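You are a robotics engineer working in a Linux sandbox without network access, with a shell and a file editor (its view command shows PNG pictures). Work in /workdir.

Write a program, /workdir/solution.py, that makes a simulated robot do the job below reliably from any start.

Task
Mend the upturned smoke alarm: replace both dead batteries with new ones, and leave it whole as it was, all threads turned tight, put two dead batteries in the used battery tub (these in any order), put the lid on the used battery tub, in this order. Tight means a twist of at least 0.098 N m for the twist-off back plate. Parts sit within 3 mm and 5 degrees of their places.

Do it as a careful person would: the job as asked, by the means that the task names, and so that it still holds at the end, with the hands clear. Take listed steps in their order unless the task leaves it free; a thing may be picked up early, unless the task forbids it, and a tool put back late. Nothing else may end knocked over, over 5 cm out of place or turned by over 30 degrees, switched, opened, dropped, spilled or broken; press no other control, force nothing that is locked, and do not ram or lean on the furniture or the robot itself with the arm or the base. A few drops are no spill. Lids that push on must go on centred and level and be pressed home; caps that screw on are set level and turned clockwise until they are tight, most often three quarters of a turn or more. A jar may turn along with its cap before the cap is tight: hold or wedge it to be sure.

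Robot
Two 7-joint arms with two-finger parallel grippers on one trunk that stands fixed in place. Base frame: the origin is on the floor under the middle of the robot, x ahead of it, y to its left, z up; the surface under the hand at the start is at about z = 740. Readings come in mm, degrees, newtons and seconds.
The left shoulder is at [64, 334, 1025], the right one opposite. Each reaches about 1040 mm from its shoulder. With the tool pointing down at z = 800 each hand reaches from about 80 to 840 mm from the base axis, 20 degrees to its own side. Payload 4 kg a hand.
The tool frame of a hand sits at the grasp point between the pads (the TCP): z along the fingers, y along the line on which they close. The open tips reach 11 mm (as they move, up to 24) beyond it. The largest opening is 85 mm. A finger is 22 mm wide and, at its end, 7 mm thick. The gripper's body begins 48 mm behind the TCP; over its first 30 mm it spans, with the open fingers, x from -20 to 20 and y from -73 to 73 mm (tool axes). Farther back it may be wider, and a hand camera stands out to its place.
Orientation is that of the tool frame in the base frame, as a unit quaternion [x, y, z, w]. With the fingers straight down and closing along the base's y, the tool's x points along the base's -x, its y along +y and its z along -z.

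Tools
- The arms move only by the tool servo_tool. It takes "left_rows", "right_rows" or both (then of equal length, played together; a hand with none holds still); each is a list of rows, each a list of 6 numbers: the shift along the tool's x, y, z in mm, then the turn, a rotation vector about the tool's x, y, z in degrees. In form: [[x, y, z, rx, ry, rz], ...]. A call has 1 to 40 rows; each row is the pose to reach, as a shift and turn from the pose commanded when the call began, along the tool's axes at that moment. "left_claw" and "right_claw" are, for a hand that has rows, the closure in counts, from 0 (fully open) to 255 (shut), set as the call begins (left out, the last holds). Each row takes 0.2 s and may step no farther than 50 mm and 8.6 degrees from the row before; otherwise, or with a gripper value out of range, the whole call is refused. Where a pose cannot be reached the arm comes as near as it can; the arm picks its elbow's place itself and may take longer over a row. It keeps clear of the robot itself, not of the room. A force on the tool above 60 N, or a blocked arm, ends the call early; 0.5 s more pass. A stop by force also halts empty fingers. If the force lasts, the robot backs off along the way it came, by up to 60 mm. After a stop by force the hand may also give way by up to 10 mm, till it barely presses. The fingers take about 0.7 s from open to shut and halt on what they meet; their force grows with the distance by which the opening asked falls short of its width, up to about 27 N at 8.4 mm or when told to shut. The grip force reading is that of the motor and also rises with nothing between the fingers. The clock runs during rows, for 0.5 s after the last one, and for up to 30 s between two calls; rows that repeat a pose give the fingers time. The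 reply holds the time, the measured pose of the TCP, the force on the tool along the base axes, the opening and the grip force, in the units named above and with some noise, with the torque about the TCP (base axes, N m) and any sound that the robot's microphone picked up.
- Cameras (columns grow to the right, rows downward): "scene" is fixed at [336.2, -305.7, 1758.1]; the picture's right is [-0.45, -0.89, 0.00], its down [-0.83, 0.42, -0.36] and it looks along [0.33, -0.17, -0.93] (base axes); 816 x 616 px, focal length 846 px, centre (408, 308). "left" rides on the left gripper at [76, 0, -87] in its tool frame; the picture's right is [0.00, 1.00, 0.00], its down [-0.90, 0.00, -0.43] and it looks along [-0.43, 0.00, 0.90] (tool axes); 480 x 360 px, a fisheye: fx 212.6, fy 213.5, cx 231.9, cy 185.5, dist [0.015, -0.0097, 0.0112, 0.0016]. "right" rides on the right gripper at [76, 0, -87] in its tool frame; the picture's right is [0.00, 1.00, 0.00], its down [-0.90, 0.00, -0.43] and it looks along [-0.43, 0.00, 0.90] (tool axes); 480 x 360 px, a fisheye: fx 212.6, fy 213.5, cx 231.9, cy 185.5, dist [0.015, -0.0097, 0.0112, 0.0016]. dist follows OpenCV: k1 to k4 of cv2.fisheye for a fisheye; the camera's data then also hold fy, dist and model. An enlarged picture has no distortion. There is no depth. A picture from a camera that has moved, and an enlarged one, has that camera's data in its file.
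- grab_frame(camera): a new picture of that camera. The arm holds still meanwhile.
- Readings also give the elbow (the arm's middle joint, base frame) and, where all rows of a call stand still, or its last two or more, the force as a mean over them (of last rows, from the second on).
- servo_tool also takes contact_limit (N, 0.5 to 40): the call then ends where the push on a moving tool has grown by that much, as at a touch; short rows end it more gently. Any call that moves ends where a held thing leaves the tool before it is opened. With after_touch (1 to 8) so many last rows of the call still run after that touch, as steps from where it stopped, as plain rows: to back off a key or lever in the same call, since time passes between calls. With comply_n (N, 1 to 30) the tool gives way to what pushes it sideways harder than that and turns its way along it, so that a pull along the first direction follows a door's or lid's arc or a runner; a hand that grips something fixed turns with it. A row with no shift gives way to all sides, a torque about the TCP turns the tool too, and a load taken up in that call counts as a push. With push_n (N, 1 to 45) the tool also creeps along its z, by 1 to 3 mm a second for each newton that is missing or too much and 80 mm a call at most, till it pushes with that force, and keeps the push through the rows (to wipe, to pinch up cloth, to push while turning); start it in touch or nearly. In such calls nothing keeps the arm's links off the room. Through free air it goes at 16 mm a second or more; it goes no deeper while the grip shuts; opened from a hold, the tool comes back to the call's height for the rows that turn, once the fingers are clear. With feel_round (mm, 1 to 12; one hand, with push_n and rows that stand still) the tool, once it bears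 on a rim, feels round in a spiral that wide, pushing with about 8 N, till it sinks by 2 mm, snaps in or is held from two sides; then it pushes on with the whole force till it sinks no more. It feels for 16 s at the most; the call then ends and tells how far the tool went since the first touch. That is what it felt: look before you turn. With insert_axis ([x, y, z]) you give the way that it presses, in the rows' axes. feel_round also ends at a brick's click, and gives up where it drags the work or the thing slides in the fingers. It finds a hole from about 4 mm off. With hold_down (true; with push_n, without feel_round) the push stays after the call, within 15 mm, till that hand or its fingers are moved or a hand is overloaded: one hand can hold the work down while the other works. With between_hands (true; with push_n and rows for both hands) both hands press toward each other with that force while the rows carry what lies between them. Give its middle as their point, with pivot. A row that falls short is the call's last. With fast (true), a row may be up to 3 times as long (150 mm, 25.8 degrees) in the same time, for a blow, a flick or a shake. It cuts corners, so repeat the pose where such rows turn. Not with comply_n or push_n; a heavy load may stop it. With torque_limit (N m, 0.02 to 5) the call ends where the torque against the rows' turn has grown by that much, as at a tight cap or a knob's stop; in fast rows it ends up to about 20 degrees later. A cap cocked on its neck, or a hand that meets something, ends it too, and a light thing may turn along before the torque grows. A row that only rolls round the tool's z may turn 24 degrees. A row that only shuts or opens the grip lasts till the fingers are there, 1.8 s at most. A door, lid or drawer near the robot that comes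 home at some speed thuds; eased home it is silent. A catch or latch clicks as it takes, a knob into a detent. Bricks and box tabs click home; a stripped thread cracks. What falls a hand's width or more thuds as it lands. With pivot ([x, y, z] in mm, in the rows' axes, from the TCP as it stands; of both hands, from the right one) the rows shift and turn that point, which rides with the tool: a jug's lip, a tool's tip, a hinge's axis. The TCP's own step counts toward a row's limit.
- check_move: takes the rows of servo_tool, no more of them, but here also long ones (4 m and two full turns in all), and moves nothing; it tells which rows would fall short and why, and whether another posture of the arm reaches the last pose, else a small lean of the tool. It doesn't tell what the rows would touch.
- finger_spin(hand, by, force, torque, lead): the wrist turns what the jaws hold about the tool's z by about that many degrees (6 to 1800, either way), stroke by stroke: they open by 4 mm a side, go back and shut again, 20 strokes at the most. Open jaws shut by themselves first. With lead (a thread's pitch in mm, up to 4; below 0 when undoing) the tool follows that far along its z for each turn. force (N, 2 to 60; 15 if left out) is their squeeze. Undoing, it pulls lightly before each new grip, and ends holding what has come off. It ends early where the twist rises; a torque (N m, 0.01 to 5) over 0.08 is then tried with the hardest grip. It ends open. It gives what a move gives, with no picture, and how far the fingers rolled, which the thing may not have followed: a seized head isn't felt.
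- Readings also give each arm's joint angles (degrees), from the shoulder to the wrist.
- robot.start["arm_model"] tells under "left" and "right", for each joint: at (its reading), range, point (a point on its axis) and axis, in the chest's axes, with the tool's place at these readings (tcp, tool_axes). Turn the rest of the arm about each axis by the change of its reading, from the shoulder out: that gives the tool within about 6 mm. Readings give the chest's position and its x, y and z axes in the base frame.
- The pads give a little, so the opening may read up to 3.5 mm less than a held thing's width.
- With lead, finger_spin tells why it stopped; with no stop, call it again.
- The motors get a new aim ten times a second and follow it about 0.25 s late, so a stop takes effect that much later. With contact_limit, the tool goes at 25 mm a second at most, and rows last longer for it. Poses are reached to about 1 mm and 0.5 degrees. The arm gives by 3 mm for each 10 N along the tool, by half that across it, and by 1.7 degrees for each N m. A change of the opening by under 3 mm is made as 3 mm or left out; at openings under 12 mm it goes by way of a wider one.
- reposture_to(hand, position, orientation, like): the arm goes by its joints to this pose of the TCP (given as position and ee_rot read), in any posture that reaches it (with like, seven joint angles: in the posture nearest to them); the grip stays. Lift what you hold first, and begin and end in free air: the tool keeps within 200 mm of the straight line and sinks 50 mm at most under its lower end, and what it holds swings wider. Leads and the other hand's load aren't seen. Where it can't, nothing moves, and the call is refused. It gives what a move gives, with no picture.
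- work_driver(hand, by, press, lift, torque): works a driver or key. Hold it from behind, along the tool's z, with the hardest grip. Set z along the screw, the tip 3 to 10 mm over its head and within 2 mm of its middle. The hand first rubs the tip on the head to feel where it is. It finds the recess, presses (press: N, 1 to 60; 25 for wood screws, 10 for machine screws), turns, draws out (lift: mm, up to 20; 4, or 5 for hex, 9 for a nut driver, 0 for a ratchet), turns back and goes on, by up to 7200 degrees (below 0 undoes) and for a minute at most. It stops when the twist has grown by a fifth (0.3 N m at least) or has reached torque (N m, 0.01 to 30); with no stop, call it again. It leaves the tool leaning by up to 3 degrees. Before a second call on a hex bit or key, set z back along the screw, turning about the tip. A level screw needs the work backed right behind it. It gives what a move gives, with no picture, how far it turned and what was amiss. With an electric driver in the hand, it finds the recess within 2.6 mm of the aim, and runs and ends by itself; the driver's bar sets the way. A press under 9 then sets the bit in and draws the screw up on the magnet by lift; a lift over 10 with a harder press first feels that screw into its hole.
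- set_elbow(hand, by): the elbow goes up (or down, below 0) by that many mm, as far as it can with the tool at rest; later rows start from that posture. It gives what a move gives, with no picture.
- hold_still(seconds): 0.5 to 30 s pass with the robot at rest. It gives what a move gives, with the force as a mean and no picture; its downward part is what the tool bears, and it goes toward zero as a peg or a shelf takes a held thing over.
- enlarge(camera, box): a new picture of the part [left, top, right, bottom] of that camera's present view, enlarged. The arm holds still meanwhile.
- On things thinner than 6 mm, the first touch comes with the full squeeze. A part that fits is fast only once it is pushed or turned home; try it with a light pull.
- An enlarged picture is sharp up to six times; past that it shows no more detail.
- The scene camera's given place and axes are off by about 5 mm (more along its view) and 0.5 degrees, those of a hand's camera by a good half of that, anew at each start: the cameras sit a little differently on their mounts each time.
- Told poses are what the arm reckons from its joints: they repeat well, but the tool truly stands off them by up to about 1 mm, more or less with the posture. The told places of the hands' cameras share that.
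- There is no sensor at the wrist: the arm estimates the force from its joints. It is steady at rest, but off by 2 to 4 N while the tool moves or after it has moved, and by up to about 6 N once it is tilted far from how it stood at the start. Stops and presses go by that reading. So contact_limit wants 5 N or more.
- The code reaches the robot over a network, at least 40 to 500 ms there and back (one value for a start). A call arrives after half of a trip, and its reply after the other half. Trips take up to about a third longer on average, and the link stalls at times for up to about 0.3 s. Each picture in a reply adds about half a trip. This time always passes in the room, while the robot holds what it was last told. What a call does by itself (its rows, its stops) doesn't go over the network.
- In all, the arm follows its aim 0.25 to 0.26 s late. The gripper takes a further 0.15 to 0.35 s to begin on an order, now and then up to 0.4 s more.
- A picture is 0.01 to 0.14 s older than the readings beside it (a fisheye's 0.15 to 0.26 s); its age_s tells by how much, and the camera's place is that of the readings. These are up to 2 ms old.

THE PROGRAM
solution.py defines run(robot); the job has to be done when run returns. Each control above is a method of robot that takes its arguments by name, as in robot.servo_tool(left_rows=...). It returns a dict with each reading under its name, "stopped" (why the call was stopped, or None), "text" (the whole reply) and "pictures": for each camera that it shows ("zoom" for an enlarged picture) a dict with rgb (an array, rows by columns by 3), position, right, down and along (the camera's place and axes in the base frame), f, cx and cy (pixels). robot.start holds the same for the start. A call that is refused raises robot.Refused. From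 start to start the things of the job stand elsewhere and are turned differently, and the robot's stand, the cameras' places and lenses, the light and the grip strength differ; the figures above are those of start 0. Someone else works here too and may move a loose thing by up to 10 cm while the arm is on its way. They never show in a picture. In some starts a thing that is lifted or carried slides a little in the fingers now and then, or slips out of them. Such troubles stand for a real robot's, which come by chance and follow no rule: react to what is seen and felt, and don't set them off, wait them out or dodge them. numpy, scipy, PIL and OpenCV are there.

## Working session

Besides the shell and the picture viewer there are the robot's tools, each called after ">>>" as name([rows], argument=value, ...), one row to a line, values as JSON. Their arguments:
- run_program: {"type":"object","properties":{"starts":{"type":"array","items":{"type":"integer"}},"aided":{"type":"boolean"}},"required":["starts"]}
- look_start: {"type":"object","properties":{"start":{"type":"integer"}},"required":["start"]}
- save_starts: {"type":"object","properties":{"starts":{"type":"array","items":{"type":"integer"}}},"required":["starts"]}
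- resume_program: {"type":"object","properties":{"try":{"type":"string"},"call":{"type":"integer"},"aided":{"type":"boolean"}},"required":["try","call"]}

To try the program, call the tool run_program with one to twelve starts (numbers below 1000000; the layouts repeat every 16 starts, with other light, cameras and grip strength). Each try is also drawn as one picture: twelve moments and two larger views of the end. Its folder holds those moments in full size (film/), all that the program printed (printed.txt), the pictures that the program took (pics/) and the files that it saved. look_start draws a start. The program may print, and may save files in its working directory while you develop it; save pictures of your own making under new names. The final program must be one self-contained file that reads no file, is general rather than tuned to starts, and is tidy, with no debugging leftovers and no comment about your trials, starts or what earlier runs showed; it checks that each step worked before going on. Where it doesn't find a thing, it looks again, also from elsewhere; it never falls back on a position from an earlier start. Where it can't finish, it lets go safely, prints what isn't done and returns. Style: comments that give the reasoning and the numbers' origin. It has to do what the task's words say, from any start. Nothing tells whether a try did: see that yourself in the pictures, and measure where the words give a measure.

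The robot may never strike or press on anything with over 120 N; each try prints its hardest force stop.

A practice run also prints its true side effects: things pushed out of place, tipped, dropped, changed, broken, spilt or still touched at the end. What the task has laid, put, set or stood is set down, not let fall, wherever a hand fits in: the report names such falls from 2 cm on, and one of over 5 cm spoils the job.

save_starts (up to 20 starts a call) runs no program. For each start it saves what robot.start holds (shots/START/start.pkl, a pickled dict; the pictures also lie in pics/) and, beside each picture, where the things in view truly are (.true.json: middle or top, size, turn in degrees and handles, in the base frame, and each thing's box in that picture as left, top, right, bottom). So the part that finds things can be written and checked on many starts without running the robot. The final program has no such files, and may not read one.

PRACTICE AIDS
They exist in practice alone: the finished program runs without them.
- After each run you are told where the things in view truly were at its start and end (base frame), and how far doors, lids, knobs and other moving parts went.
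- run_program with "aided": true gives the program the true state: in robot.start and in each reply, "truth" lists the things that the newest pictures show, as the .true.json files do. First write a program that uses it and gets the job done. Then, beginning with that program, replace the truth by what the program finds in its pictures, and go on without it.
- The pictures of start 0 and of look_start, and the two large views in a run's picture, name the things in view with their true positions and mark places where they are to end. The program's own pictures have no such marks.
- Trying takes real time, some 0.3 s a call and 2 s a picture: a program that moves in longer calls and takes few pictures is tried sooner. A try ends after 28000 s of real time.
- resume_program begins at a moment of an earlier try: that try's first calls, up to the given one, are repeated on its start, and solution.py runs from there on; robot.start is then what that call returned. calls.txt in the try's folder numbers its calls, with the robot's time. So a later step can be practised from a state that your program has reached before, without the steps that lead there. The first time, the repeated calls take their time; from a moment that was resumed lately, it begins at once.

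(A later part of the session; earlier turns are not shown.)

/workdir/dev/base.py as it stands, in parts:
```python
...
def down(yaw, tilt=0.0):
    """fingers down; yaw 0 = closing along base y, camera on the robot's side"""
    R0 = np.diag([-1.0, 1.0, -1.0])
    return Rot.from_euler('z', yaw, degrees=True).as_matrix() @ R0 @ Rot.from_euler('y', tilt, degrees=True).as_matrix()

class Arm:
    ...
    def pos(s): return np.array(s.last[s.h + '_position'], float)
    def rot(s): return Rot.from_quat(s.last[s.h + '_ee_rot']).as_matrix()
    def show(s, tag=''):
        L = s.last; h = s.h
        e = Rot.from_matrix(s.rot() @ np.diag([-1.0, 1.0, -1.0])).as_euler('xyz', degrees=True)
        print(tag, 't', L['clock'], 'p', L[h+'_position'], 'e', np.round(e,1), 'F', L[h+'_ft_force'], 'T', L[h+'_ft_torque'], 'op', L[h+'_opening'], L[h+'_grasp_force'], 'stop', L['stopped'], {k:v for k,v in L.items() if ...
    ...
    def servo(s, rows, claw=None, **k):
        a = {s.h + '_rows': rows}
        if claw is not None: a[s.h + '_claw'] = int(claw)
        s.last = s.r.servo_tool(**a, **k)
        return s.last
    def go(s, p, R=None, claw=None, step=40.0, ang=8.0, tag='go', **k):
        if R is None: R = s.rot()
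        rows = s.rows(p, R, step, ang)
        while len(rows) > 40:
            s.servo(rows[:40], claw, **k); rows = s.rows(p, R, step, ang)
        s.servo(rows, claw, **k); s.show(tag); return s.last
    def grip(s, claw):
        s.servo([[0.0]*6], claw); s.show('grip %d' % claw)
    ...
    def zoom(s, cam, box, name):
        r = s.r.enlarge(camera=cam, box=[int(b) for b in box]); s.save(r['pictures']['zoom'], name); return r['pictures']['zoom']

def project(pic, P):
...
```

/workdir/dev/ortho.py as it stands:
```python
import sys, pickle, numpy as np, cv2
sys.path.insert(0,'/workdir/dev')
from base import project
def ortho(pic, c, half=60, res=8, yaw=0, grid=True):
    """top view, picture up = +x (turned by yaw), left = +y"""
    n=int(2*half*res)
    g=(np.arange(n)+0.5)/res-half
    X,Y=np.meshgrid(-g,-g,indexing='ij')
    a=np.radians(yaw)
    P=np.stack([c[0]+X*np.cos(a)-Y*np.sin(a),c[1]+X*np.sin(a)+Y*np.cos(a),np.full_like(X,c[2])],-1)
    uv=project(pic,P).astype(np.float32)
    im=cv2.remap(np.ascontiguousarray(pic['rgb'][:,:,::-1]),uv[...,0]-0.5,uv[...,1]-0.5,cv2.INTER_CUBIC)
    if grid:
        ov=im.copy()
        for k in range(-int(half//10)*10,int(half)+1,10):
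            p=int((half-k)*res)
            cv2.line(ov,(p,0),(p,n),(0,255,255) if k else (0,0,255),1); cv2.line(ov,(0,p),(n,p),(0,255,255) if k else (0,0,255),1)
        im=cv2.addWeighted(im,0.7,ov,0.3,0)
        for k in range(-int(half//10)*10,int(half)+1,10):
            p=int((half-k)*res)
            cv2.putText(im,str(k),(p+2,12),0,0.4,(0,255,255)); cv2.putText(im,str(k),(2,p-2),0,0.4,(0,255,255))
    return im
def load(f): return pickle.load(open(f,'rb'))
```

View /workdir/v.png

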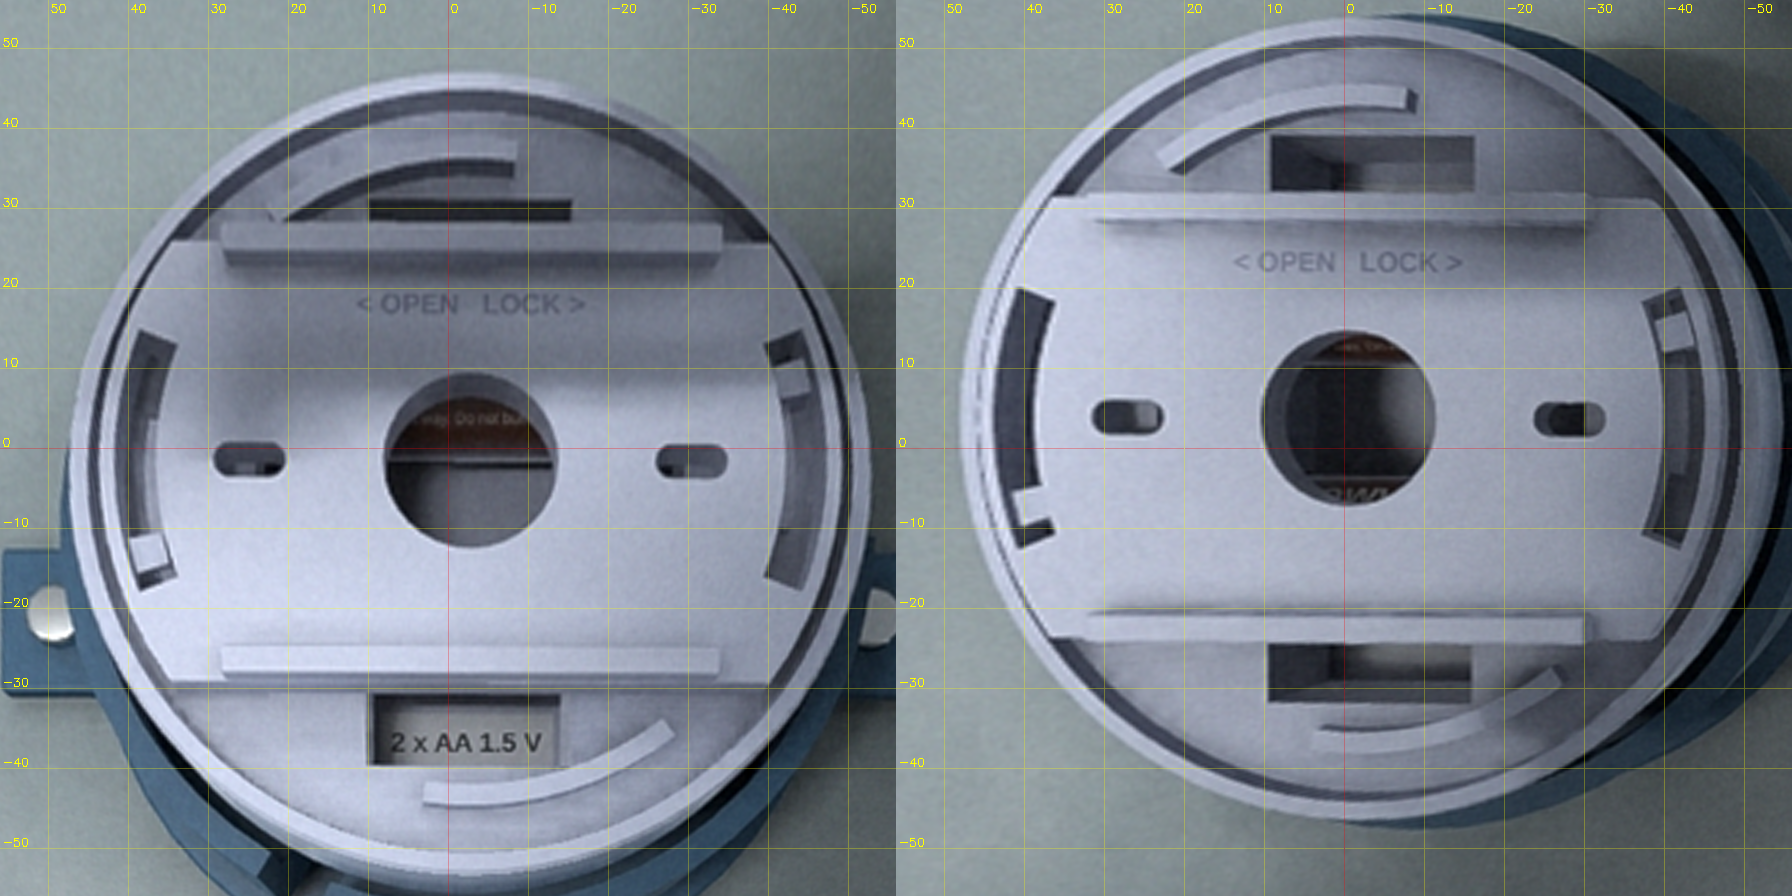

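```bash
cd /workdir; python3 - <<'EOF'
import re
s=open('dev/base.py').read()
s=s.replace('''    def grip(s, claw):''','''    def fine(s, p, R, n=3, tol=0.25):
        for i in range(n):
            if np.linalg.norm(s.pos() - p) < tol and np.linalg.norm(Rot.from_matrix(s.rot().T @ R).as_rotvec(degrees=True)) < 0.25: break
            s.go(p, R, tag='  fine')
    def rel(s, d=(0,0,0), w=(0,0,0), n=1, tag='rel', claw=None, **k):
        """d in base axes, w in base axes"""
        R = s.rot(); v = np.r_[R.T @ np.array(d, float), R.T @ np.array(w, float)]
        s.servo([list(map(float, v * (i + 1) / n)) for i in range(n)], claw, **k); s.show(tag)
    def look(s, c, half, name):
        pic = s.r.grab_frame(camera=s.h)['pictures'][s.h]
        u = project(pic, c)
        return s.zoom(s.h, [max(u[0]-half,0), max(u[1]-half,0), min(u[0]+half,480), min(u[1]+half,360)], name)
    def grip(s, claw):''')
s+='''
def claw(w): return int(np.clip(round((85.4 - w) / 0.337), 0, 255))
def tip(w): return 11 + np.sqrt(57.5**2 - (37 - (85 - w) / 2)**2) - 44
def truth(r, name): return [t for t in r.get('truth', []) if t['name'] == name and 'centre' in t]
'''
open('dev/base.py','w').write(s)
EOF
cat dev/base.py > solution.py; cat >> solution.py <<'EOF'

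def run(robot):
    a = Arm(robot)
    c = np.array([700, -420, 795.])
    a.go(c + [0, 0, 80], down(90), claw=claw(62))
    a.fine(c + [0, 0, 80], down(90))
    a.go(c + [0, 0, 35], down(90))
    a.fine(c + [0, 0, 35], down(90))
    a.look(c, 100, 'pre')
    a.go([700, -420, 800], down(90), contact_limit=6, step=4)
    print(a.last['text'][:200])
    a.rel([0,0,0])
    z0 = a.pos()[2]
    a.rel([0,0,4.0])
    a.grip(255)
    a.look(c, 100, 'held')
    for i in range(12):
        a.rel(w=[0,0,3], tag='turn')
        if abs(a.last['right_ft_torque'][2])>0.9: break
    a.look(c, 100, 'turned')
    for i in range(4):
        a.rel([0,0,2], tag='lift')
        if abs(a.last['right_ft_force'][2])>12: return
    a.rel([0,0,30], n=3, tag='lift')
    a.look(a.pos()-[0,0,20], 110, 'lifted')
    print(truth(a.r.grab_frame(camera='scene'),'twist-off back plate'))
    R=a.rot()
    a.go([560,-420,860],R)
    a.go([560,-420,780],R)
    a.go([560,-420,750],R,contact_limit=6, step=4)
    a.rel([0,0,0])
    a.grip(claw(70))
    a.go([560,-420,860],R)
    a.look([560,-420,745], 70, 'plate_down')
    a.go([700,-420,860],down(90),claw=0)
    a.look([700,-420,790], 80, 'in90')
    a.go([700,-420,850],down(0))
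    a.look([700,-420,790], 80, 'in0')
    a.go([776,-420,870],down(0))
    a.look([700,-420,790], 70, 'in0top')
    a.go([700,-420,860],down(180))
    a.go([700,-420,850],down(270))
    a.look([700,-420,790], 80, 'in270')
EOF
```

```text
(no output)
```

>>> run_program(starts=[0], aided=true)

```text
start 0: the program ran to its end; ended at 52 s after 59 calls; force stops 0; side effects: none; picture: runs/003_start0/film.png
truly, at the start (base frame, mm): fresh battery middle [664.0, -638.0, 751.0], turned -53.0 degrees; fresh battery middle [702.0, -610.0, 751.0], turned 127.0 degrees; twist-off back plate middle [700.0, -420.0, 795.0], turned -90.0 degrees; dead battery middle [715.0, -421.0, 783.0], turned -90.0 degrees; used battery tub top [693.0, -233.0, 744.0], turned 92.0 degrees; used battery tub middle [693.0, -233.0, 758.0], turned 92.0 degrees; small clear tray middle [683.0, -624.0, 746.0], turned -53.0 degrees; upturned smoke alarm middle [700.0, -420.0, 771.0], turned -90.0 degrees; white terminal plug middle [596.0, 11.0, 756.0], turned -90.0 degrees; orange terminal plug middle [596.0, -41.0, 756.0], turned -90.0 degrees; blue terminal plug middle [596.0, 63.0, 756.0], turned -90.0 degrees; yellow terminal plug middle [596.0, -93.0, 756.0], turned -90.0 degrees; grey relay middle [654.0, 11.0, 758.0], turned -90.0 degrees; red fuse carrier middle [654.0, -41.0, 756.0], turned -90.0 degrees; grey relay middle [654.0, 63.0, 758.0], turned -90.0 degrees; red fuse carrier middle [654.0, -93.0, 756.0], turned -90.0 degrees
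truly, at the end (base frame, mm): fresh battery middle [664.0, -638.0, 751.0], turned -53.0 degrees; fresh battery middle [702.0, -610.0, 751.0], turned 127.0 degrees; twist-off back plate middle [560.0, -421.0, 744.0], turned -54.0 degrees; dead battery middle [686.0, -421.0, 783.0], turned -89.0 degrees; dead battery middle [715.0, -420.0, 783.0], turned -89.0 degrees; used battery tub top [693.0, -233.0, 744.0], turned 92.0 degrees; used battery tub middle [693.0, -233.0, 758.0], turned 92.0 degrees; upturned smoke alarm middle [700.0, -420.0, 771.0], turned -89.0 degrees; battery leaflet middle [949.0, -440.0, 873.0], turned -85.0 degrees; green tub lid middle [786.0, -217.0, 745.0], turned -89.0 degrees; small clear tray middle [683.0, -624.0, 746.0], turned -53.0 degrees; wing nut middle [712.0, -93.0, 755.0], turned -90.0 degrees; red fuse carrier middle [654.0, -93.0, 756.0], turned -90.0 degrees; white terminal plug middle [596.0, 11.0, 756.0], turned -90.0 degrees; orange terminal plug middle [596.0, -41.0, 756.0], turned -90.0 degrees; display unit middle [783.0, -67.0, 757.0], turned -90.0 degrees
.01, -0.24, -0.02] op 54.0 27.3 stop None {}
turn t 25.5 p [700.0, -419.4, 815.2] e [ -0.3  -0.  126. ] F [-0.5, 0.5, -1.6] T [-0.18, 0.05, 0.08] op 54.0 26.7 stop None {}
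lift t 26.7 p [700.4, -419.8, 817.1] e [ -0.3  -0.  126. ] F [-0.8, 0.4, -1.8] T [-0.06, -0.02, 0.08] op 54.0 26.8 stop None {}
lift t 27.6 p [699.7, -420.0, 817.7] e [-2.000e-01 -1.000e-01  1.257e+02] F [-0.7, -0.1, -4.2] T [-0.03, -0.03, -0.04] op 54.0 26.4 stop None {}
lift t 28.4 p [700.6, -419.7, 821.6] e [ -0.3  -0.  126. ] F [-0.8, -0.4, -2.6] T [0.06, -0.02, -0.02] op 54.0 26.8 stop None {}
lift t 29.2 p [700.3, -419.8, 823.3] e [ -0.3  -0.  126. ] F [-1.0, -0.2, -2.6] T [0.2, -0.04, 0.01] op 54.0 26.5 stop None {}
lift t 30.4 p [699.8, -419.6, 852.9] e [ -0.3  -0.  126. ] F [-0.5, 0.4, -0.4] T [0.13, 0.16, 0.05] op 54.0 26.5 stop None {}
[{'name': 'twist-off back plate', 'centre': [700.0, -420.0, 833.0], 'size': [91.0, 54.0, 8.0], 'yaw': -54.0, 'tilt': 0, 'foot_top_z': [829.0, 838.0]}]
go t 33.2 p [560.9, -419.8, 858.9] e [ -0.3  -0.  126. ] F [-0.7, -0.9, 0.9] T [0.08, -0.11, -0.01] op 54.0 26.7 stop None {}
go t 34.9 p [560.2, -420.3, 780.9] e [ -0.3  -0.  126. ] F [-1.1, 0.6, -2.2] T [-0.19, -0.15, -0.13] op 54.0 26.8 stop None {}
go t 36.9 p [559.8, -419.9, 764.2] e [ -0.3  -0.  126. ] F [-1.9, 1.0, -1.5] T [0.05, -0.17, -0.06] op 54.0 26.3 stop stopped in row 7 (right hand): the force on the tool changed by as much as was asked; the commanded pose now lies on the row's line, as far along as the tool got {}
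rel t 37.7 p [559.5, -420.8, 764.1] e [ -0.3  -0.  126. ] F [-1.6, 1.1, -1.8] T [-0.07, -0.13, -0.01] op 54.0 26.9 stop None {}
grip 46 t 38.9 p [559.5, -420.8, 764.2] e [ -0.3  -0.  126. ] F [-1.6, 1.0, -1.7] T [-0.07, -0.12, 0.0] op 70.0 0.0 stop None {}
go t 40.3 p [559.2, -419.5, 860.3] e [ -0.3  -0.  126. ] F [-0.2, 0.8, -2.3] T [-0.01, -0.04, -0.06] op 70.0 0.0 stop None {}
go t 42.5 p [700.6, -419.5, 860.0] e [-0.2  0.  90.3] F [0.1, 0.0, 0.0] T [0.11, 0.2, -0.01] op 85.2 0.1 stop None {}
go t 45.8 p [700.0, -420.0, 849.2] e [ 0.   0.  -0.2] F [-0.3, 0.3, -0.7] T [-0.09, -0.07, -0.1] op 85.2 0.2 stop None {}
go t 48.0 p [773.1, -420.4, 869.9] e [ 0.   0.  -0.3] F [-0.9, 0.3, -0.4] T [-0.23, -0.12, 0.1] op 85.2 0.1 stop None {}
go t 50.0 p [769.1, -420.5, 869.0] e [ 0.2  0.  -9.4] F [-0.9, -0.9, 0.1] T [0.18, 0.02, 0.1] op 85.2 0.2 stop None {}
go t 51.4 p [759.8, -418.7, 866.9] e [  0.2  -0.5 -17. ] F [-0.7, -1.0, -1.2] T [0.0, 0.17, 0.15] op 85.2 0.0 stop None {}
```

```bash
cd /workdir; cut -c1-200 runs/003_start0/printed.txt | head -36; python3 -c "
import sys; sys.path.insert(0,'dev')
from ortho import *
d='runs/003_start0/'
ims=[cv2.resize(cv2.imread(d+n+'.png'),(600,600)) for n in ['held','turned','plate_down','in90','in0','in0top']]
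cv2.imwrite('v.png',np.vstack([np.hstack(ims[:3]),np.hstack(ims[3:])]))
"
```

```text
go t 3.0 p [700.3, -419.9, 875.0] e [-0.   0.2 89.8] F [-0.5, -0.4, -1.0] T [0.03, -0.06, -0.01] op 62.4 0.1 stop None {}
  fine t 3.9 p [699.8, -420.0, 875.0] e [-0.1  0.1 90.3] F [-0.3, -0.9, -0.8] T [0.01, -0.1, 0.03] op 62.4 0.1 stop None {}
  fine t 4.7 p [700.1, -420.2, 875.1] e [ 0.3 -0.2 89.8] F [-0.5, -0.5, -0.3] T [-0.16, 0.09, 0.1] op 62.4 0.1 stop None {}
  fine t 5.5 p [699.7, -420.2, 874.8] e [-0.1  0.1 89.8] F [-0.5, -0.7, -0.1] T [-0.08, 0.04, 0.17] op 62.4 0.0 stop None {}
go t 6.7 p [699.8, -419.7, 829.4] e [-0.2 -0.  89.8] F [-0.5, -0.3, -0.6] T [0.03, 0.1, 0.0] op 62.4 0.0 stop None {}
  fine t 7.5 p [699.6, -419.7, 830.8] e [-0.1  0.1 90.3] F [-0.7, -0.4, -1.1] T [-0.02, 0.04, 0.04] op 62.4 0.1 stop None {}
  fine t 8.4 p [700.4, -420.4, 829.6] e [ 0.2 -0.1 89.9] F [-0.5, -0.7, -0.9] T [0.04, 0.02, -0.02] op 62.4 0.0 stop None {}
  fine t 9.2 p [700.3, -420.5, 830.0] e [ 0.2 -0.1 89.9] F [-0.7, -0.7, -0.8] T [0.09, 0.05, -0.04] op 62.4 0.1 stop None {}
go t 11.8 p [701.3, -419.8, 811.2] e [-0.4  0.1 90. ] F [0.6, -1.5, 0.9] T [0.12, 0.3, 0.07] op 62.4 0.4 stop stopped in row 8 (right hand): the force on the tool changed by as much as was asked; the 
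clock: 11.8
left_position: [376.3, -2.5, 1047.4]
left_ee_rot: [-0.001, 1.0, 0.0, 0.0]
left_ft_force: [-0.1, 0.0, -0.3]
left_ft_torque: [0.03, -0.07, 0.06]
left_opening: 85.2
left_grasp_force: 0.1
left
rel t 12.7 p [700.8, -419.7, 811.1] e [-0.4  0.1 89.9] F [1.3, -2.0, 1.4] T [0.06, 0.25, 0.09] op 62.4 0.1 stop None {}
rel t 13.5 p [699.8, -419.1, 814.5] e [-0.2  0.1 90. ] F [0.1, -1.0, -1.1] T [-0.03, 0.1, 0.09] op 62.4 0.1 stop None {}
grip 255 t 15.2 p [700.3, -419.7, 814.9] e [-0.2 -0.1 90.1] F [-0.1, -1.0, -2.1] T [0.08, 0.14, 0.02] op 54.0 26.6 stop None {}
turn t 16.4 p [700.1, -419.4, 814.9] e [-0.2 -0.1 92.9] F [-0.3, -0.8, -1.9] T [0.01, 0.02, 0.03] op 54.0 26.7 stop None {}
turn t 17.3 p [700.1, -419.4, 815.0] e [-0.3  0.  96. ] F [0.0, 0.0, -2.0] T [-0.09, 0.11, 0.05] op 54.0 26.9 stop None {}
turn t 18.2 p [700.1, -419.4, 815.0] e [-0.3 -0.1 99. ] F [-0.6, 0.0, -2.1] T [-0.18, -0.05, -0.07] op 54.0 26.9 stop None {}
turn t 19.0 p [700.1, -419.4, 815.0] e [ -0.3   0.  101.8] F [-0.6, -0.3, -1.1] T [-0.06, -0.09, -0.01] op 54.0 26.8 stop None {}
turn t 19.8 p [700.1, -419.4, 815.0] e [ -0.3  -0.  104.8] F [-1.5, 0.0, -1.6] T [-0.05, -0.27, -0.01] op 54.0 26.9 stop None {}
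turn t 20.6 p [700.1, -419.4, 815.1] e [-3.000e-01  1.000e-01  1.078e+02] F [-1.8, -0.5, -0.8] T [0.17, 0.03, 0.02] op 54.0 27.1 stop None {}
turn t 21.4 p [700.1, -419.4, 815.1] e [ -0.3  -0.  110.9] F [-2.0, -0.6, -1.5] T [-0.05, -0.1, -0.27] op 54.0 25.9 stop None {}
turn t 22.2 p [700.0, -419.4, 815.1] e [ -0.3  -0.  113.9] F [-1.5, -0.1, -1.9] T [0.07, -0.26, -0.19] op 54.0 26.8 stop None {}
turn t 23.1 p [700.0, -419.4, 815.1] e [ -0.3  -0.  116.8] F [-1.6, 0.8, -1.2] T [-0.1, -0.22, -0.14] op 54.0 26.1 stop None {}
turn t 23.9 p [700.0, -419.5, 815.2] e [ -0.3  -0.  120. ] F [-1.2, 0.7, -1.3] T [-0.26, -0.03, -0.14] op 54.0 26.5 stop None {}
turn t 24.7 p [700.0, -419.7, 815.2] e [ -0.3  -0.  123.1] F [-1.4, 0.6, -1.5] T [0.01, -0.24, -0.02] op 54.0 27.3 stop None {}
turn t 25.5 p [700.0, -419.4, 815.2] e [ -0.3  -0.  126. ] F [-0.5, 0.5, -1.6] T [-0.18, 0.05, 0.08] op 54.0 26.7 stop None {}
lift t 26.7 p [700.4, -419.8, 817.1] e [ -0.3  -0.  126. ] F [-0.8, 0.4, -1.8] T [-0.06, -0.02, 0.08] op 54.0 26.8 stop None {}
lift t 27.6 p [699.7, -420.0, 817.7] e [-2.000e-01 -1.000e-01  1.257e+02] F [-0.7, -0.1, -4.2] T [-0.03, -0.03, -0.04] op 54.0 26.4 stop None {}
lift t 28.4 p [700.6, -419.7, 821.6] e [ -0.3  -0.  126. ] F [-0.8, -0.4, -2.6] T [0.06, -0.02, -0.02] op 54.0 26.8 stop None {}
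lift t 29.2 p [700.3, -419.8, 823.3] e [ -0.3  -0.  126. ] F [-1.0, -0.2, -2.6] T [0.2, -0.04, 0.01] op 54.0 26.5 stop None {}
```

View /workdir/v.png

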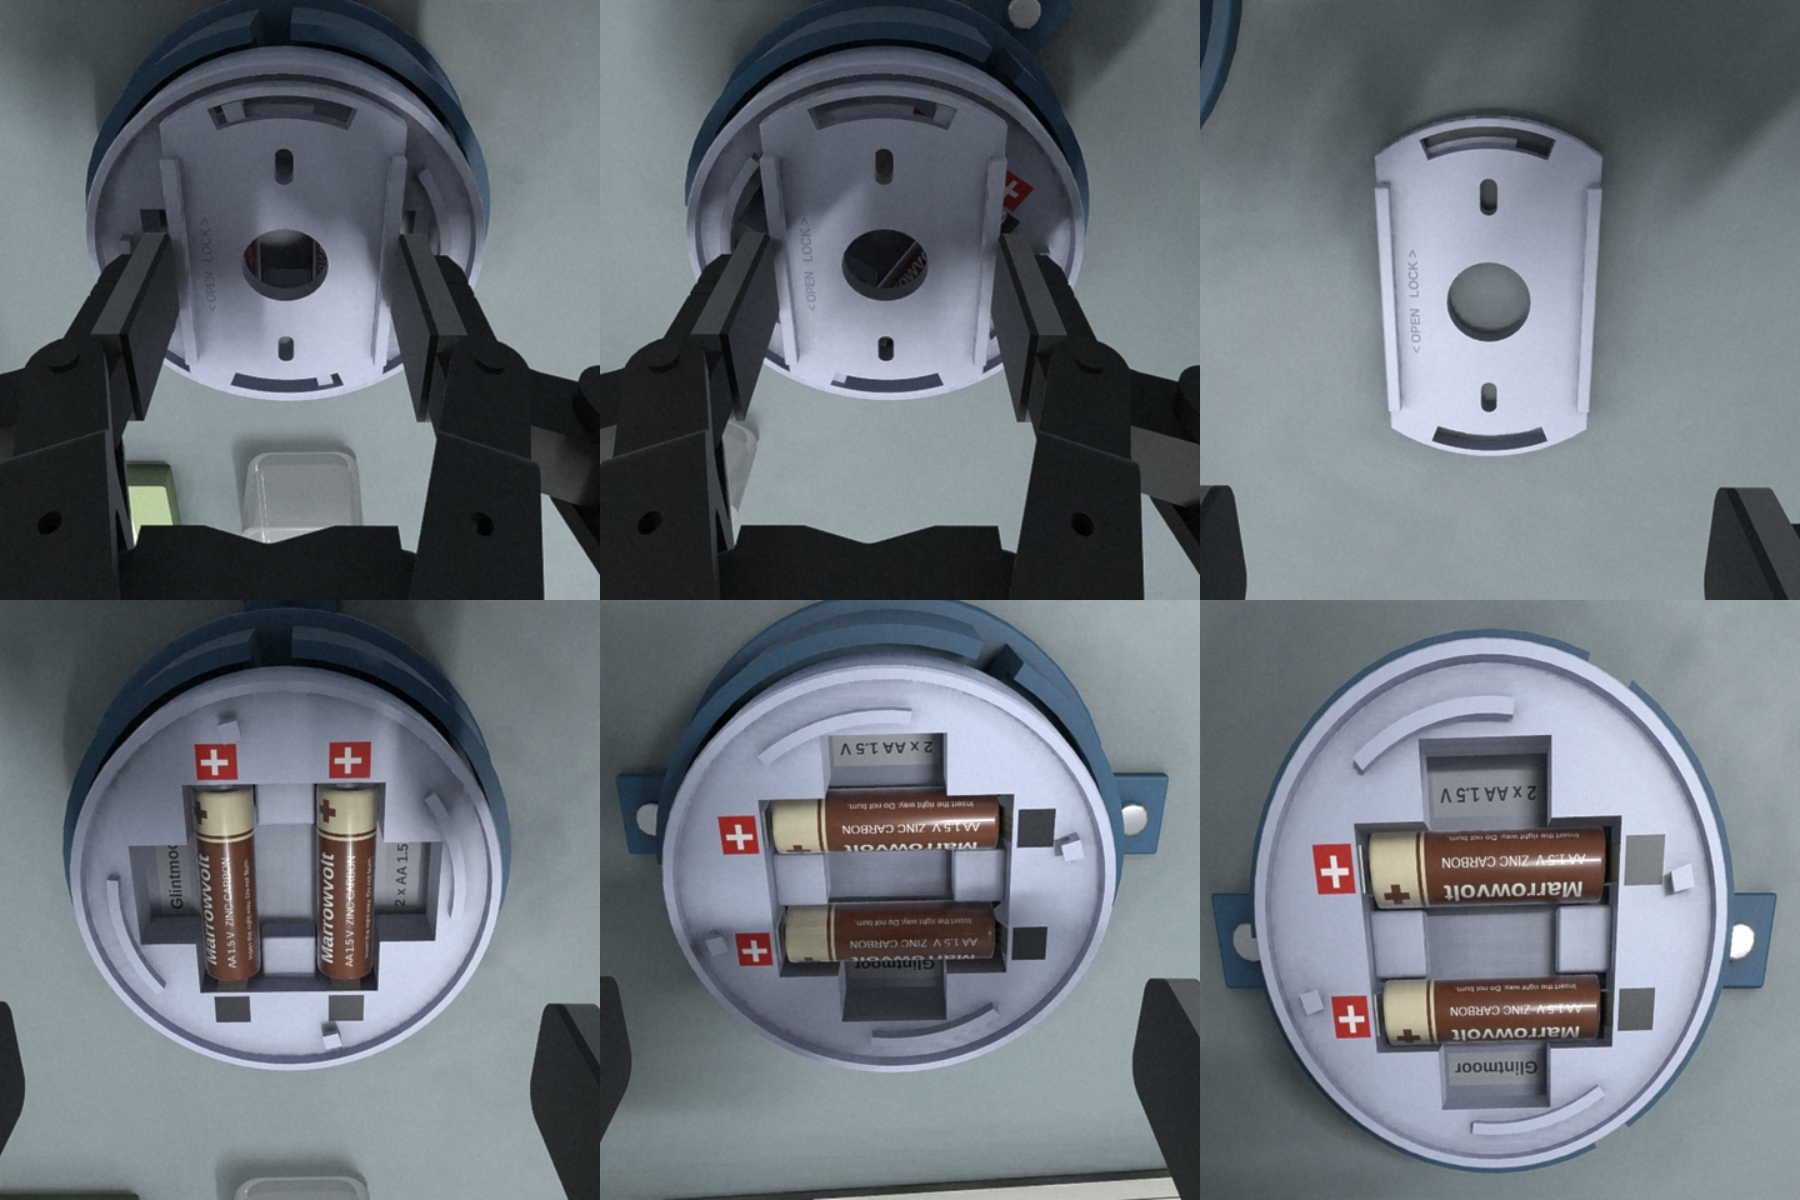

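```bash
cd /workdir; cat > dev/base.py <<'EOF'
import numpy as np, cv2, pickle, time
from scipy.spatial.transform import Rotation as Rot
np.set_printoptions(suppress=True, precision=2, linewidth=200)
FLIP = np.diag([-1.0, 1.0, -1.0])
def rz(a): return Rot.from_euler('z', a, degrees=True).as_matrix()
def rv(v): return Rot.from_rotvec(v, degrees=True).as_matrix()
def lg(R): return Rot.from_matrix(R).as_rotvec(degrees=True)
def down(yaw, tilt=0.0):
    return rz(yaw) @ FLIP @ rv([0, tilt, 0])
def yaw_of(R):
    q = Rot.from_matrix(R @ FLIP).as_quat()
    return (np.degrees(2 * np.arctan2(q[2], q[3])) + 25) % 360 - 25

class Arm:
    def __init__(s, robot, hand='right'):
        s.r = robot; s.h = hand; s.last = robot.start; s.p = s.pos(); s.R = s.rot()
    def pos(s): return np.array(s.last[s.h + '_position'], float)
    def rot(s): return Rot.from_quat(s.last[s.h + '_ee_rot']).as_matrix()
    def F(s): return np.array(s.last[s.h + '_ft_force'], float)
    def show(s, tag=''):
        L = s.last; h = s.h
        extra = [l for l in L['text'].split('\n') if not l.startswith(('left', 'right', 'chest', 'clock', 'stopped'))]
        print('%-8s t %.1f' % (tag, L['clock']), 'p', s.pos(), 'yaw %.1f' % yaw_of(s.rot()), 'e', s.pos() - s.p, np.round(lg(s.rot() @ s.R.T), 1), 'F', s.F(), 'T', L[h+'_ft_torque'], 'op', L[h+'_opening'], L[h+'_grasp_force'], 'STOP ' + L['stopped'][:70] if L['stopped'] else '', extra or '')
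    def play(s, poses, claw=None, tag='go', **k):
        rows = [list(map(float, np.r_[s.R.T @ (p - s.p), lg(s.R.T @ R)])) for p, R in poses]
        a = {s.h + '_rows': rows}
        if claw is not None: a[s.h + '_claw'] = int(claw)
        s.last = s.r.servo_tool(**a, **k)
        p, R = poses[-1]
        if s.last['stopped'] or 'push_n' in k:
            d = p - s.p
            if 'push_n' in k: s.p = p + R[:, 2] * ((s.pos() - p) @ R[:, 2]); s.R = R
            elif np.linalg.norm(d) > 0.5:
                t = (s.pos() - s.p) @ d / (d @ d); s.p = s.p + t * d; s.R = s.R @ rv(t * lg(s.R.T @ R))
            else:
                w = lg(s.R.T @ R); t = lg(s.R.T @ s.rot()) @ w / max(w @ w, 1e-9); s.R = s.R @ rv(t * w)
        else: s.p, s.R = p, R
        s.show(tag)
    def go(s, p, R=None, claw=None, step=40.0, ang=8.0, tag='go', hold=0, **k):
        if R is None: R = s.R
        p = np.array(p, float); p0, R0 = s.p, s.R
        y0, y1 = yaw_of(R0), yaw_of(R)
        A = rz(-y0) @ R0; w = lg(A.T @ rz(-y1) @ R)
        n = max(1, int(np.ceil(max(np.linalg.norm(p - p0) / step, (abs(y1 - y0) + np.linalg.norm(w)) / ang))))
        poses = [(p0 + (p - p0) * t, rz(y0 + (y1 - y0) * t) @ A @ rv(w * t)) for t in np.arange(1, n + 1) / n]
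        poses += [poses[-1]] * hold
        m = 20 if abs(y1 - y0) > 160 else 40
        for i in range(0, len(poses), m):
            s.play(poses[i:i + m], claw, tag, **k)
            if s.last['stopped']: break
        return s.last
    def rel(s, d=(0,0,0), yaw=0, **k): return s.go(s.p + d, rz(yaw) @ s.R, **k)
    def grip(s, claw): s.play([(s.p, s.R)], claw, 'grip%d' % claw)
    def save(s, pic, name):
        pickle.dump(dict(pic, tcp=s.pos(), R=s.rot(), opening=s.last[s.h + '_opening'], truth=s.tr), open(name + '.pkl', 'wb'))
    def frame(s, cam, name):
        r = s.r.grab_frame(camera=cam); s.tr = r.get('truth'); s.save(r['pictures'][cam], name); return r['pictures'][cam]
    def zoom(s, cam, box, name):
        r = s.r.enlarge(camera=cam, box=[int(b) for b in box]); s.tr = r.get('truth'); s.save(r['pictures']['zoom'], name); return r['pictures']['zoom']
    def look(s, c, half, name):
        pic = dict(s.r.start['pictures'][s.h]) if s.h in s.r.start['pictures'] else dict(f=212.6, fy=213.5, cx=231.9, cy=185.5, dist=[0.015, -0.0097, 0.0112, 0.0016], model='fisheye')
        R = s.rot(); pic.update(position=s.pos() + R @ [76, 0, -87], right=R[:, 1], down=R @ [-0.9022, 0, -0.4313], along=R @ [-0.4313, 0, 0.9022])
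        u = project(pic, c)
        return s.zoom(s.h, [max(u[0]-half,0), max(u[1]-half,0), min(u[0]+half,480), min(u[1]+half,360)], name)
    def say(s, *names):
        for t in s.tr or []:
            if any(n in t['name'] for n in names): print('   TRUE', t)

def project(pic, P):
    d = np.asarray(P, float) - pic['position']
    x, y, z = d @ pic['right'], d @ pic['down'], d @ pic['along']
    if pic.get('model') == 'fisheye':
        r = np.hypot(x, y); th = np.arctan2(r, z); k = pic['dist']
        td = th * (1 + k[0]*th**2 + k[1]*th**4 + k[2]*th**6 + k[3]*th**8)
        sc = td / np.maximum(r, 1e-9)
        return np.stack([pic['cx'] + pic['f'] * x * sc, pic['cy'] + pic['fy'] * y * sc], -1)
    return np.stack([pic['cx'] + pic['f'] * x / z, pic['cy'] + pic.get('fy', pic['f']) * y / z], -1)
def claw(w): return int(np.clip(round((85.4 - w) / 0.337), 0, 255))
def tip(w): return 11 + np.sqrt(57.5**2 - (37 - (85 - w) / 2)**2) - 44
def truth(r, name): return [t for t in r.get('truth', []) if t['name'] == name and 'centre' in t]
EOF
cat > dev/show.py <<'EOF'
import sys, pickle, numpy as np, cv2
def montage(ims, cols=3, size=600, out='/workdir/v.png'):
    L=[]
    for im in ims:
        h,w=im.shape[:2]; k=size/max(h,w); im=cv2.resize(im,None,fx=k,fy=k,interpolation=cv2.INTER_AREA if k<1 else cv2.INTER_CUBIC)
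        c=np.zeros((size,size,3),np.uint8); c[:im.shape[0],:im.shape[1]]=im[:size,:size]; L.append(c)
    while len(L)%cols: L.append(np.zeros((size,size,3),np.uint8))
    cv2.imwrite(out,np.vstack([np.hstack(L[i:i+cols]) for i in range(0,len(L),cols)]))
if __name__=='__main__':
    d=sys.argv[1]; cols=int(sys.argv[2]); size=int(sys.argv[3]); ims=[]
    for n in sys.argv[4:]:
        try: im=np.ascontiguousarray(pickle.load(open(f'{d}/{n}.pkl','rb'))['rgb'][:,:,::-1])
        except FileNotFoundError: im=cv2.imread(f'{d}/{n}.png')
        cv2.putText(im,n,(5,20),0,0.6,(0,255,255),2); ims.append(im)
    montage(ims,cols,size)
EOF
cat dev/base.py > solution.py; cat >> solution.py <<'EOF'

def run(robot):
    a = Arm(robot)
    c = np.array([700, -420, 795.])
    a.go(c + [0, 0, 60], down(90), claw=claw(62))
    a.go([700, -420, 814], step=15)
    a.grip(255)
    a.rel(yaw=35, ang=4)
    a.rel([0,0,6], step=3)
    a.rel([0,0,40])
    a.go([560,-420,860], down(90))
    a.go([560,-420,775])
    a.go([560,-420,750],contact_limit=6, step=4)
    a.grip(claw(70))
    a.go([560,-420,860])
    for k, x in enumerate((685.5, 714.5)):
        a.go([x,-420,850], claw=claw(22))
        a.go([x,-420,822])
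        a.look([x,-420,790], 70, 'pre%d' % k)
        a.go([x,-420,790],contact_limit=6, step=4)
        a.rel([0,0,2])
        a.grip(255)
        for i in range(6): a.rel([0,0,2], tag='pull')
        a.go([x,-420,860])
        a.look(a.p - [0,0,20], 60, 'dead%d' % k); a.say('dead')
        t = np.array([693 + (7 if k else -7), -233, 860])
        a.go(t, down(92))
        a.go(t - [0,0,50])
        a.look([693,-233,760], 90, 'tub%d' % k)
        a.go(t - [0,0,105], contact_limit=6, step=4)
        a.grip(claw(19))
        a.go(t - [0,0,40], step=15)
        a.go(t)
        a.look([693,-233,760], 70, 'tubafter%d' % k); a.say('dead', 'tub')
    a.go([700,-420,850], down(90), claw=0)
    a.look([700,-420,790], 70, 'empty90')
    a.go([700,-420,850], down(270))
    a.look([700,-420,790], 70, 'empty270')
    a.go([700,-420,850], down(180))
    a.look([700,-420,790], 70, 'empty180')
    a.go([664,-638,850], down(127), claw=claw(26))
    a.go([664,-638,810])
    a.look([683,-624,750], 90, 'tray')
    a.go([664,-638,785])
    a.look([664,-638,750], 60, 'fresh')
    a.go([664,-638,760], contact_limit=6, step=4)
    a.rel([0,0,2])
    a.grip(255)
    a.go([664,-638,850])
    a.look(a.p - [0,0,20], 60, 'freshheld'); a.say('fresh')
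    a.go([685.5,-420.5,850], down(90))
    a.go([685.5,-420.5,825])
    a.look([685.5,-420,790], 70, 'freshover'); a.say('fresh')
    for i in range(22):
        a.rel([0,0,-1.5], tag='in')
        if a.F()[2] > 28: break
    a.look([685.5,-420,790], 70, 'freshin'); a.say('fresh')
    a.rel([0,0,5])
    a.grip(claw(22))
    a.go([700,-420,850], claw=claw(22))
    a.look([700,-420,790], 70, 'one'); a.say('fresh')
EOF
```

```text
(no output)
```

>>> run_program(starts=[0], aided=true)

```text
start 0: the program ran to its end; ended at 109 s after 102 calls; force stops 0; side effects: sv tub was pushed out of place; picture: runs/004_start0/film.png
truly, at the start (base frame, mm): fresh battery middle [664.0, -638.0, 751.0], turned -53.0 degrees; fresh battery middle [702.0, -610.0, 751.0], turned 127.0 degrees; twist-off back plate middle [700.0, -420.0, 795.0], turned -90.0 degrees; dead battery middle [715.0, -421.0, 783.0], turned -90.0 degrees; used battery tub top [693.0, -233.0, 744.0], turned 92.0 degrees; used battery tub middle [693.0, -233.0, 758.0], turned 92.0 degrees; small clear tray middle [683.0, -624.0, 746.0], turned -53.0 degrees; upturned smoke alarm middle [700.0, -420.0, 771.0], turned -90.0 degrees; white terminal plug middle [596.0, 11.0, 756.0], turned -90.0 degrees; orange terminal plug middle [596.0, -41.0, 756.0], turned -90.0 degrees; blue terminal plug middle [596.0, 63.0, 756.0], turned -90.0 degrees; yellow terminal plug middle [596.0, -93.0, 756.0], turned -90.0 degrees; grey relay middle [654.0, 11.0, 758.0], turned -90.0 degrees; red fuse carrier middle [654.0, -41.0, 756.0], turned -90.0 degrees; grey relay middle [654.0, 63.0, 758.0], turned -90.0 degrees; red fuse carrier middle [654.0, -93.0, 756.0], turned -90.0 degrees
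truly, at the end (base frame, mm): fresh battery middle [699.0, -422.0, 791.0], turned -90.0 degrees; fresh battery middle [702.0, -610.0, 751.0], turned 127.0 degrees; twist-off back plate middle [558.0, -420.0, 744.0], turned -90.0 degrees; dead battery middle [687.0, -421.0, 783.0], turned -90.0 degrees; dead battery middle [715.0, -421.0, 783.0], turned -90.0 degrees; used battery tub top [711.0, -513.0, 764.0], turned 99.0 degrees; used battery tub middle [712.0, -519.0, 776.0], turned 99.0 degrees; upturned smoke alarm middle [701.0, -420.0, 771.0], turned -90.0 degrees; small clear tray middle [683.0, -624.0, 746.0], turned -53.0 degrees; battery leaflet middle [949.0, -440.0, 873.0], turned -85.0 degrees; green tub lid middle [786.0, -217.0, 745.0], turned -89.0 degrees; wing nut middle [712.0, -93.0, 755.0], turned -90.0 degrees; red fuse carrier middle [654.0, -93.0, 756.0], turned -90.0 degrees; yellow terminal plug middle [596.0, -93.0, 756.0], turned -90.0 degrees; white terminal plug middle [596.0, 11.0, 756.0], turned -90.0 degrees; orange terminal plug middle [596.0, -41.0, 756.0], turned -90.0 degrees
 12.2] T [0.17, 0.0, -0.18] op 14.0 27.0  
in       t 97.2 p [ 687.2 -421.2  815.5] yaw 90.0 e [ 1.7 -0.7 10. ] [-0.1 -0.2  0. ] F [-3.5  0.4 14.8] T [0.19, -0.02, -0.23] op 14.0 26.9  
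in       t 98.0 p [ 687.4 -421.2  815.4] yaw 90.0 e [ 1.9 -0.7 11.4] [-0.2 -0.3  0. ] F [-2.5 -0.2 16.1] T [0.24, 0.02, -0.22] op 14.0 27.0  
in       t 98.8 p [ 688.1 -421.3  814.9] yaw 90.0 e [ 2.6 -0.8 12.4] [-0.1 -0.4  0. ] F [-3.1 -0.1 18.2] T [0.2, 0.04, -0.18] op 14.0 26.8  
in       t 99.6 p [ 688.9 -421.   814.3] yaw 89.9 e [ 3.4 -0.5 13.3] [-0.1 -0.6 -0.1] F [-1.9 -0.2 18.7] T [0.22, 0.13, -0.25] op 14.0 26.9  
in       t 100.5 p [ 688.9 -420.7  812.1] yaw 90.0 e [ 3.4 -0.2 12.6] [ 0.1 -0.6  0. ] F [-0.4  0.3 16. ] T [-0.02, -0.05, 0.12] op 14.0 26.5  
in       t 101.3 p [ 689.1 -420.7  812. ] yaw 90.0 e [ 3.6 -0.2 14. ] [-0.  -0.6  0. ] F [-1.1  1.1 18.4] T [-0.03, 0.07, 0.17] op 14.0 27.1  
in       t 102.1 p [ 689.3 -420.7  811.9] yaw 90.0 e [ 3.8 -0.2 15.4] [-0.  -0.6  0. ] F [-1.7  0.8 19.8] T [-0.01, 0.08, 0.17] op 14.0 27.1  
in       t 102.9 p [ 689.7 -420.9  812. ] yaw 90.0 e [ 4.2 -0.4 17. ] [-0.  -0.6  0. ] F [-2.7  0.9 22.4] T [0.0, 0.15, 0.18] op 14.0 26.7  
in       t 103.7 p [ 689.8 -421.   811.9] yaw 90.0 e [ 4.3 -0.5 18.4] [-0.  -0.6  0. ] F [-3.4  1.2 24. ] T [-0.02, 0.18, 0.18] op 14.0 27.3  
in       t 104.5 p [ 690.  -421.   811.9] yaw 90.0 e [ 4.5 -0.5 19.9] [-0.  -0.6  0. ] F [-4.6  1.3 26.6] T [-0.02, 0.23, 0.18] op 14.0 26.4  
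   TRUE {'name': 'fresh battery', 'centre': [690.0, -423.0, 796.0], 'size': [50.0, 14.0, 14.0], 'yaw': -90.0, 'tilt': 4, 'foot_top_z': [788.0, 804.0]}
   TRUE {'name': 'fresh battery', 'centre': [702.0, -610.0, 751.0], 'size': [50.0, 14.0, 14.0], 'yaw': 127.0, 'tilt': 0, 'foot_top_z': [744.0, 758.0]}
go       t 105.6 p [ 690.  -421.   811.9] yaw 90.0 e [ 4.5 -0.5 14.9] [-0.  -0.6  0. ] F [-2.1  0.9 20.2] T [-0.02, 0.13, 0.19] op 14.0 26.9  
grip188  t 107.6 p [ 689.7 -420.8  812.5] yaw 90.0 e [ 4.2 -0.3 15.5] [-0.  -0.6  0. ] F [-0.8  1.  -0.4] T [-0.06, 0.04, 0.16] op 22.8 0.0  
go       t 108.6 p [ 699.2 -420.4  848.8] yaw 90.0 e [-0.8 -0.4 -1.2] [-0.2  0.1  0. ] F [-0.4  0.1  0.8] T [-0.12, 0.07, 0.02] op 22.8 0.0  
   TRUE {'name': 'fresh battery', 'centre': [699.0, -422.0, 791.0], 'size': [50.0, 14.0, 14.0], 'yaw': -90.0, 'tilt': 67, 'foot_top_z': [782.0, 800.0]}
   TRUE {'name': 'fresh battery', 'centre': [702.0, -610.0, 751.0], 'size': [50.0, 14.0, 14.0], 'yaw': 127.0, 'tilt': 0, 'foot_top_z': [744.0, 758.0]}
```

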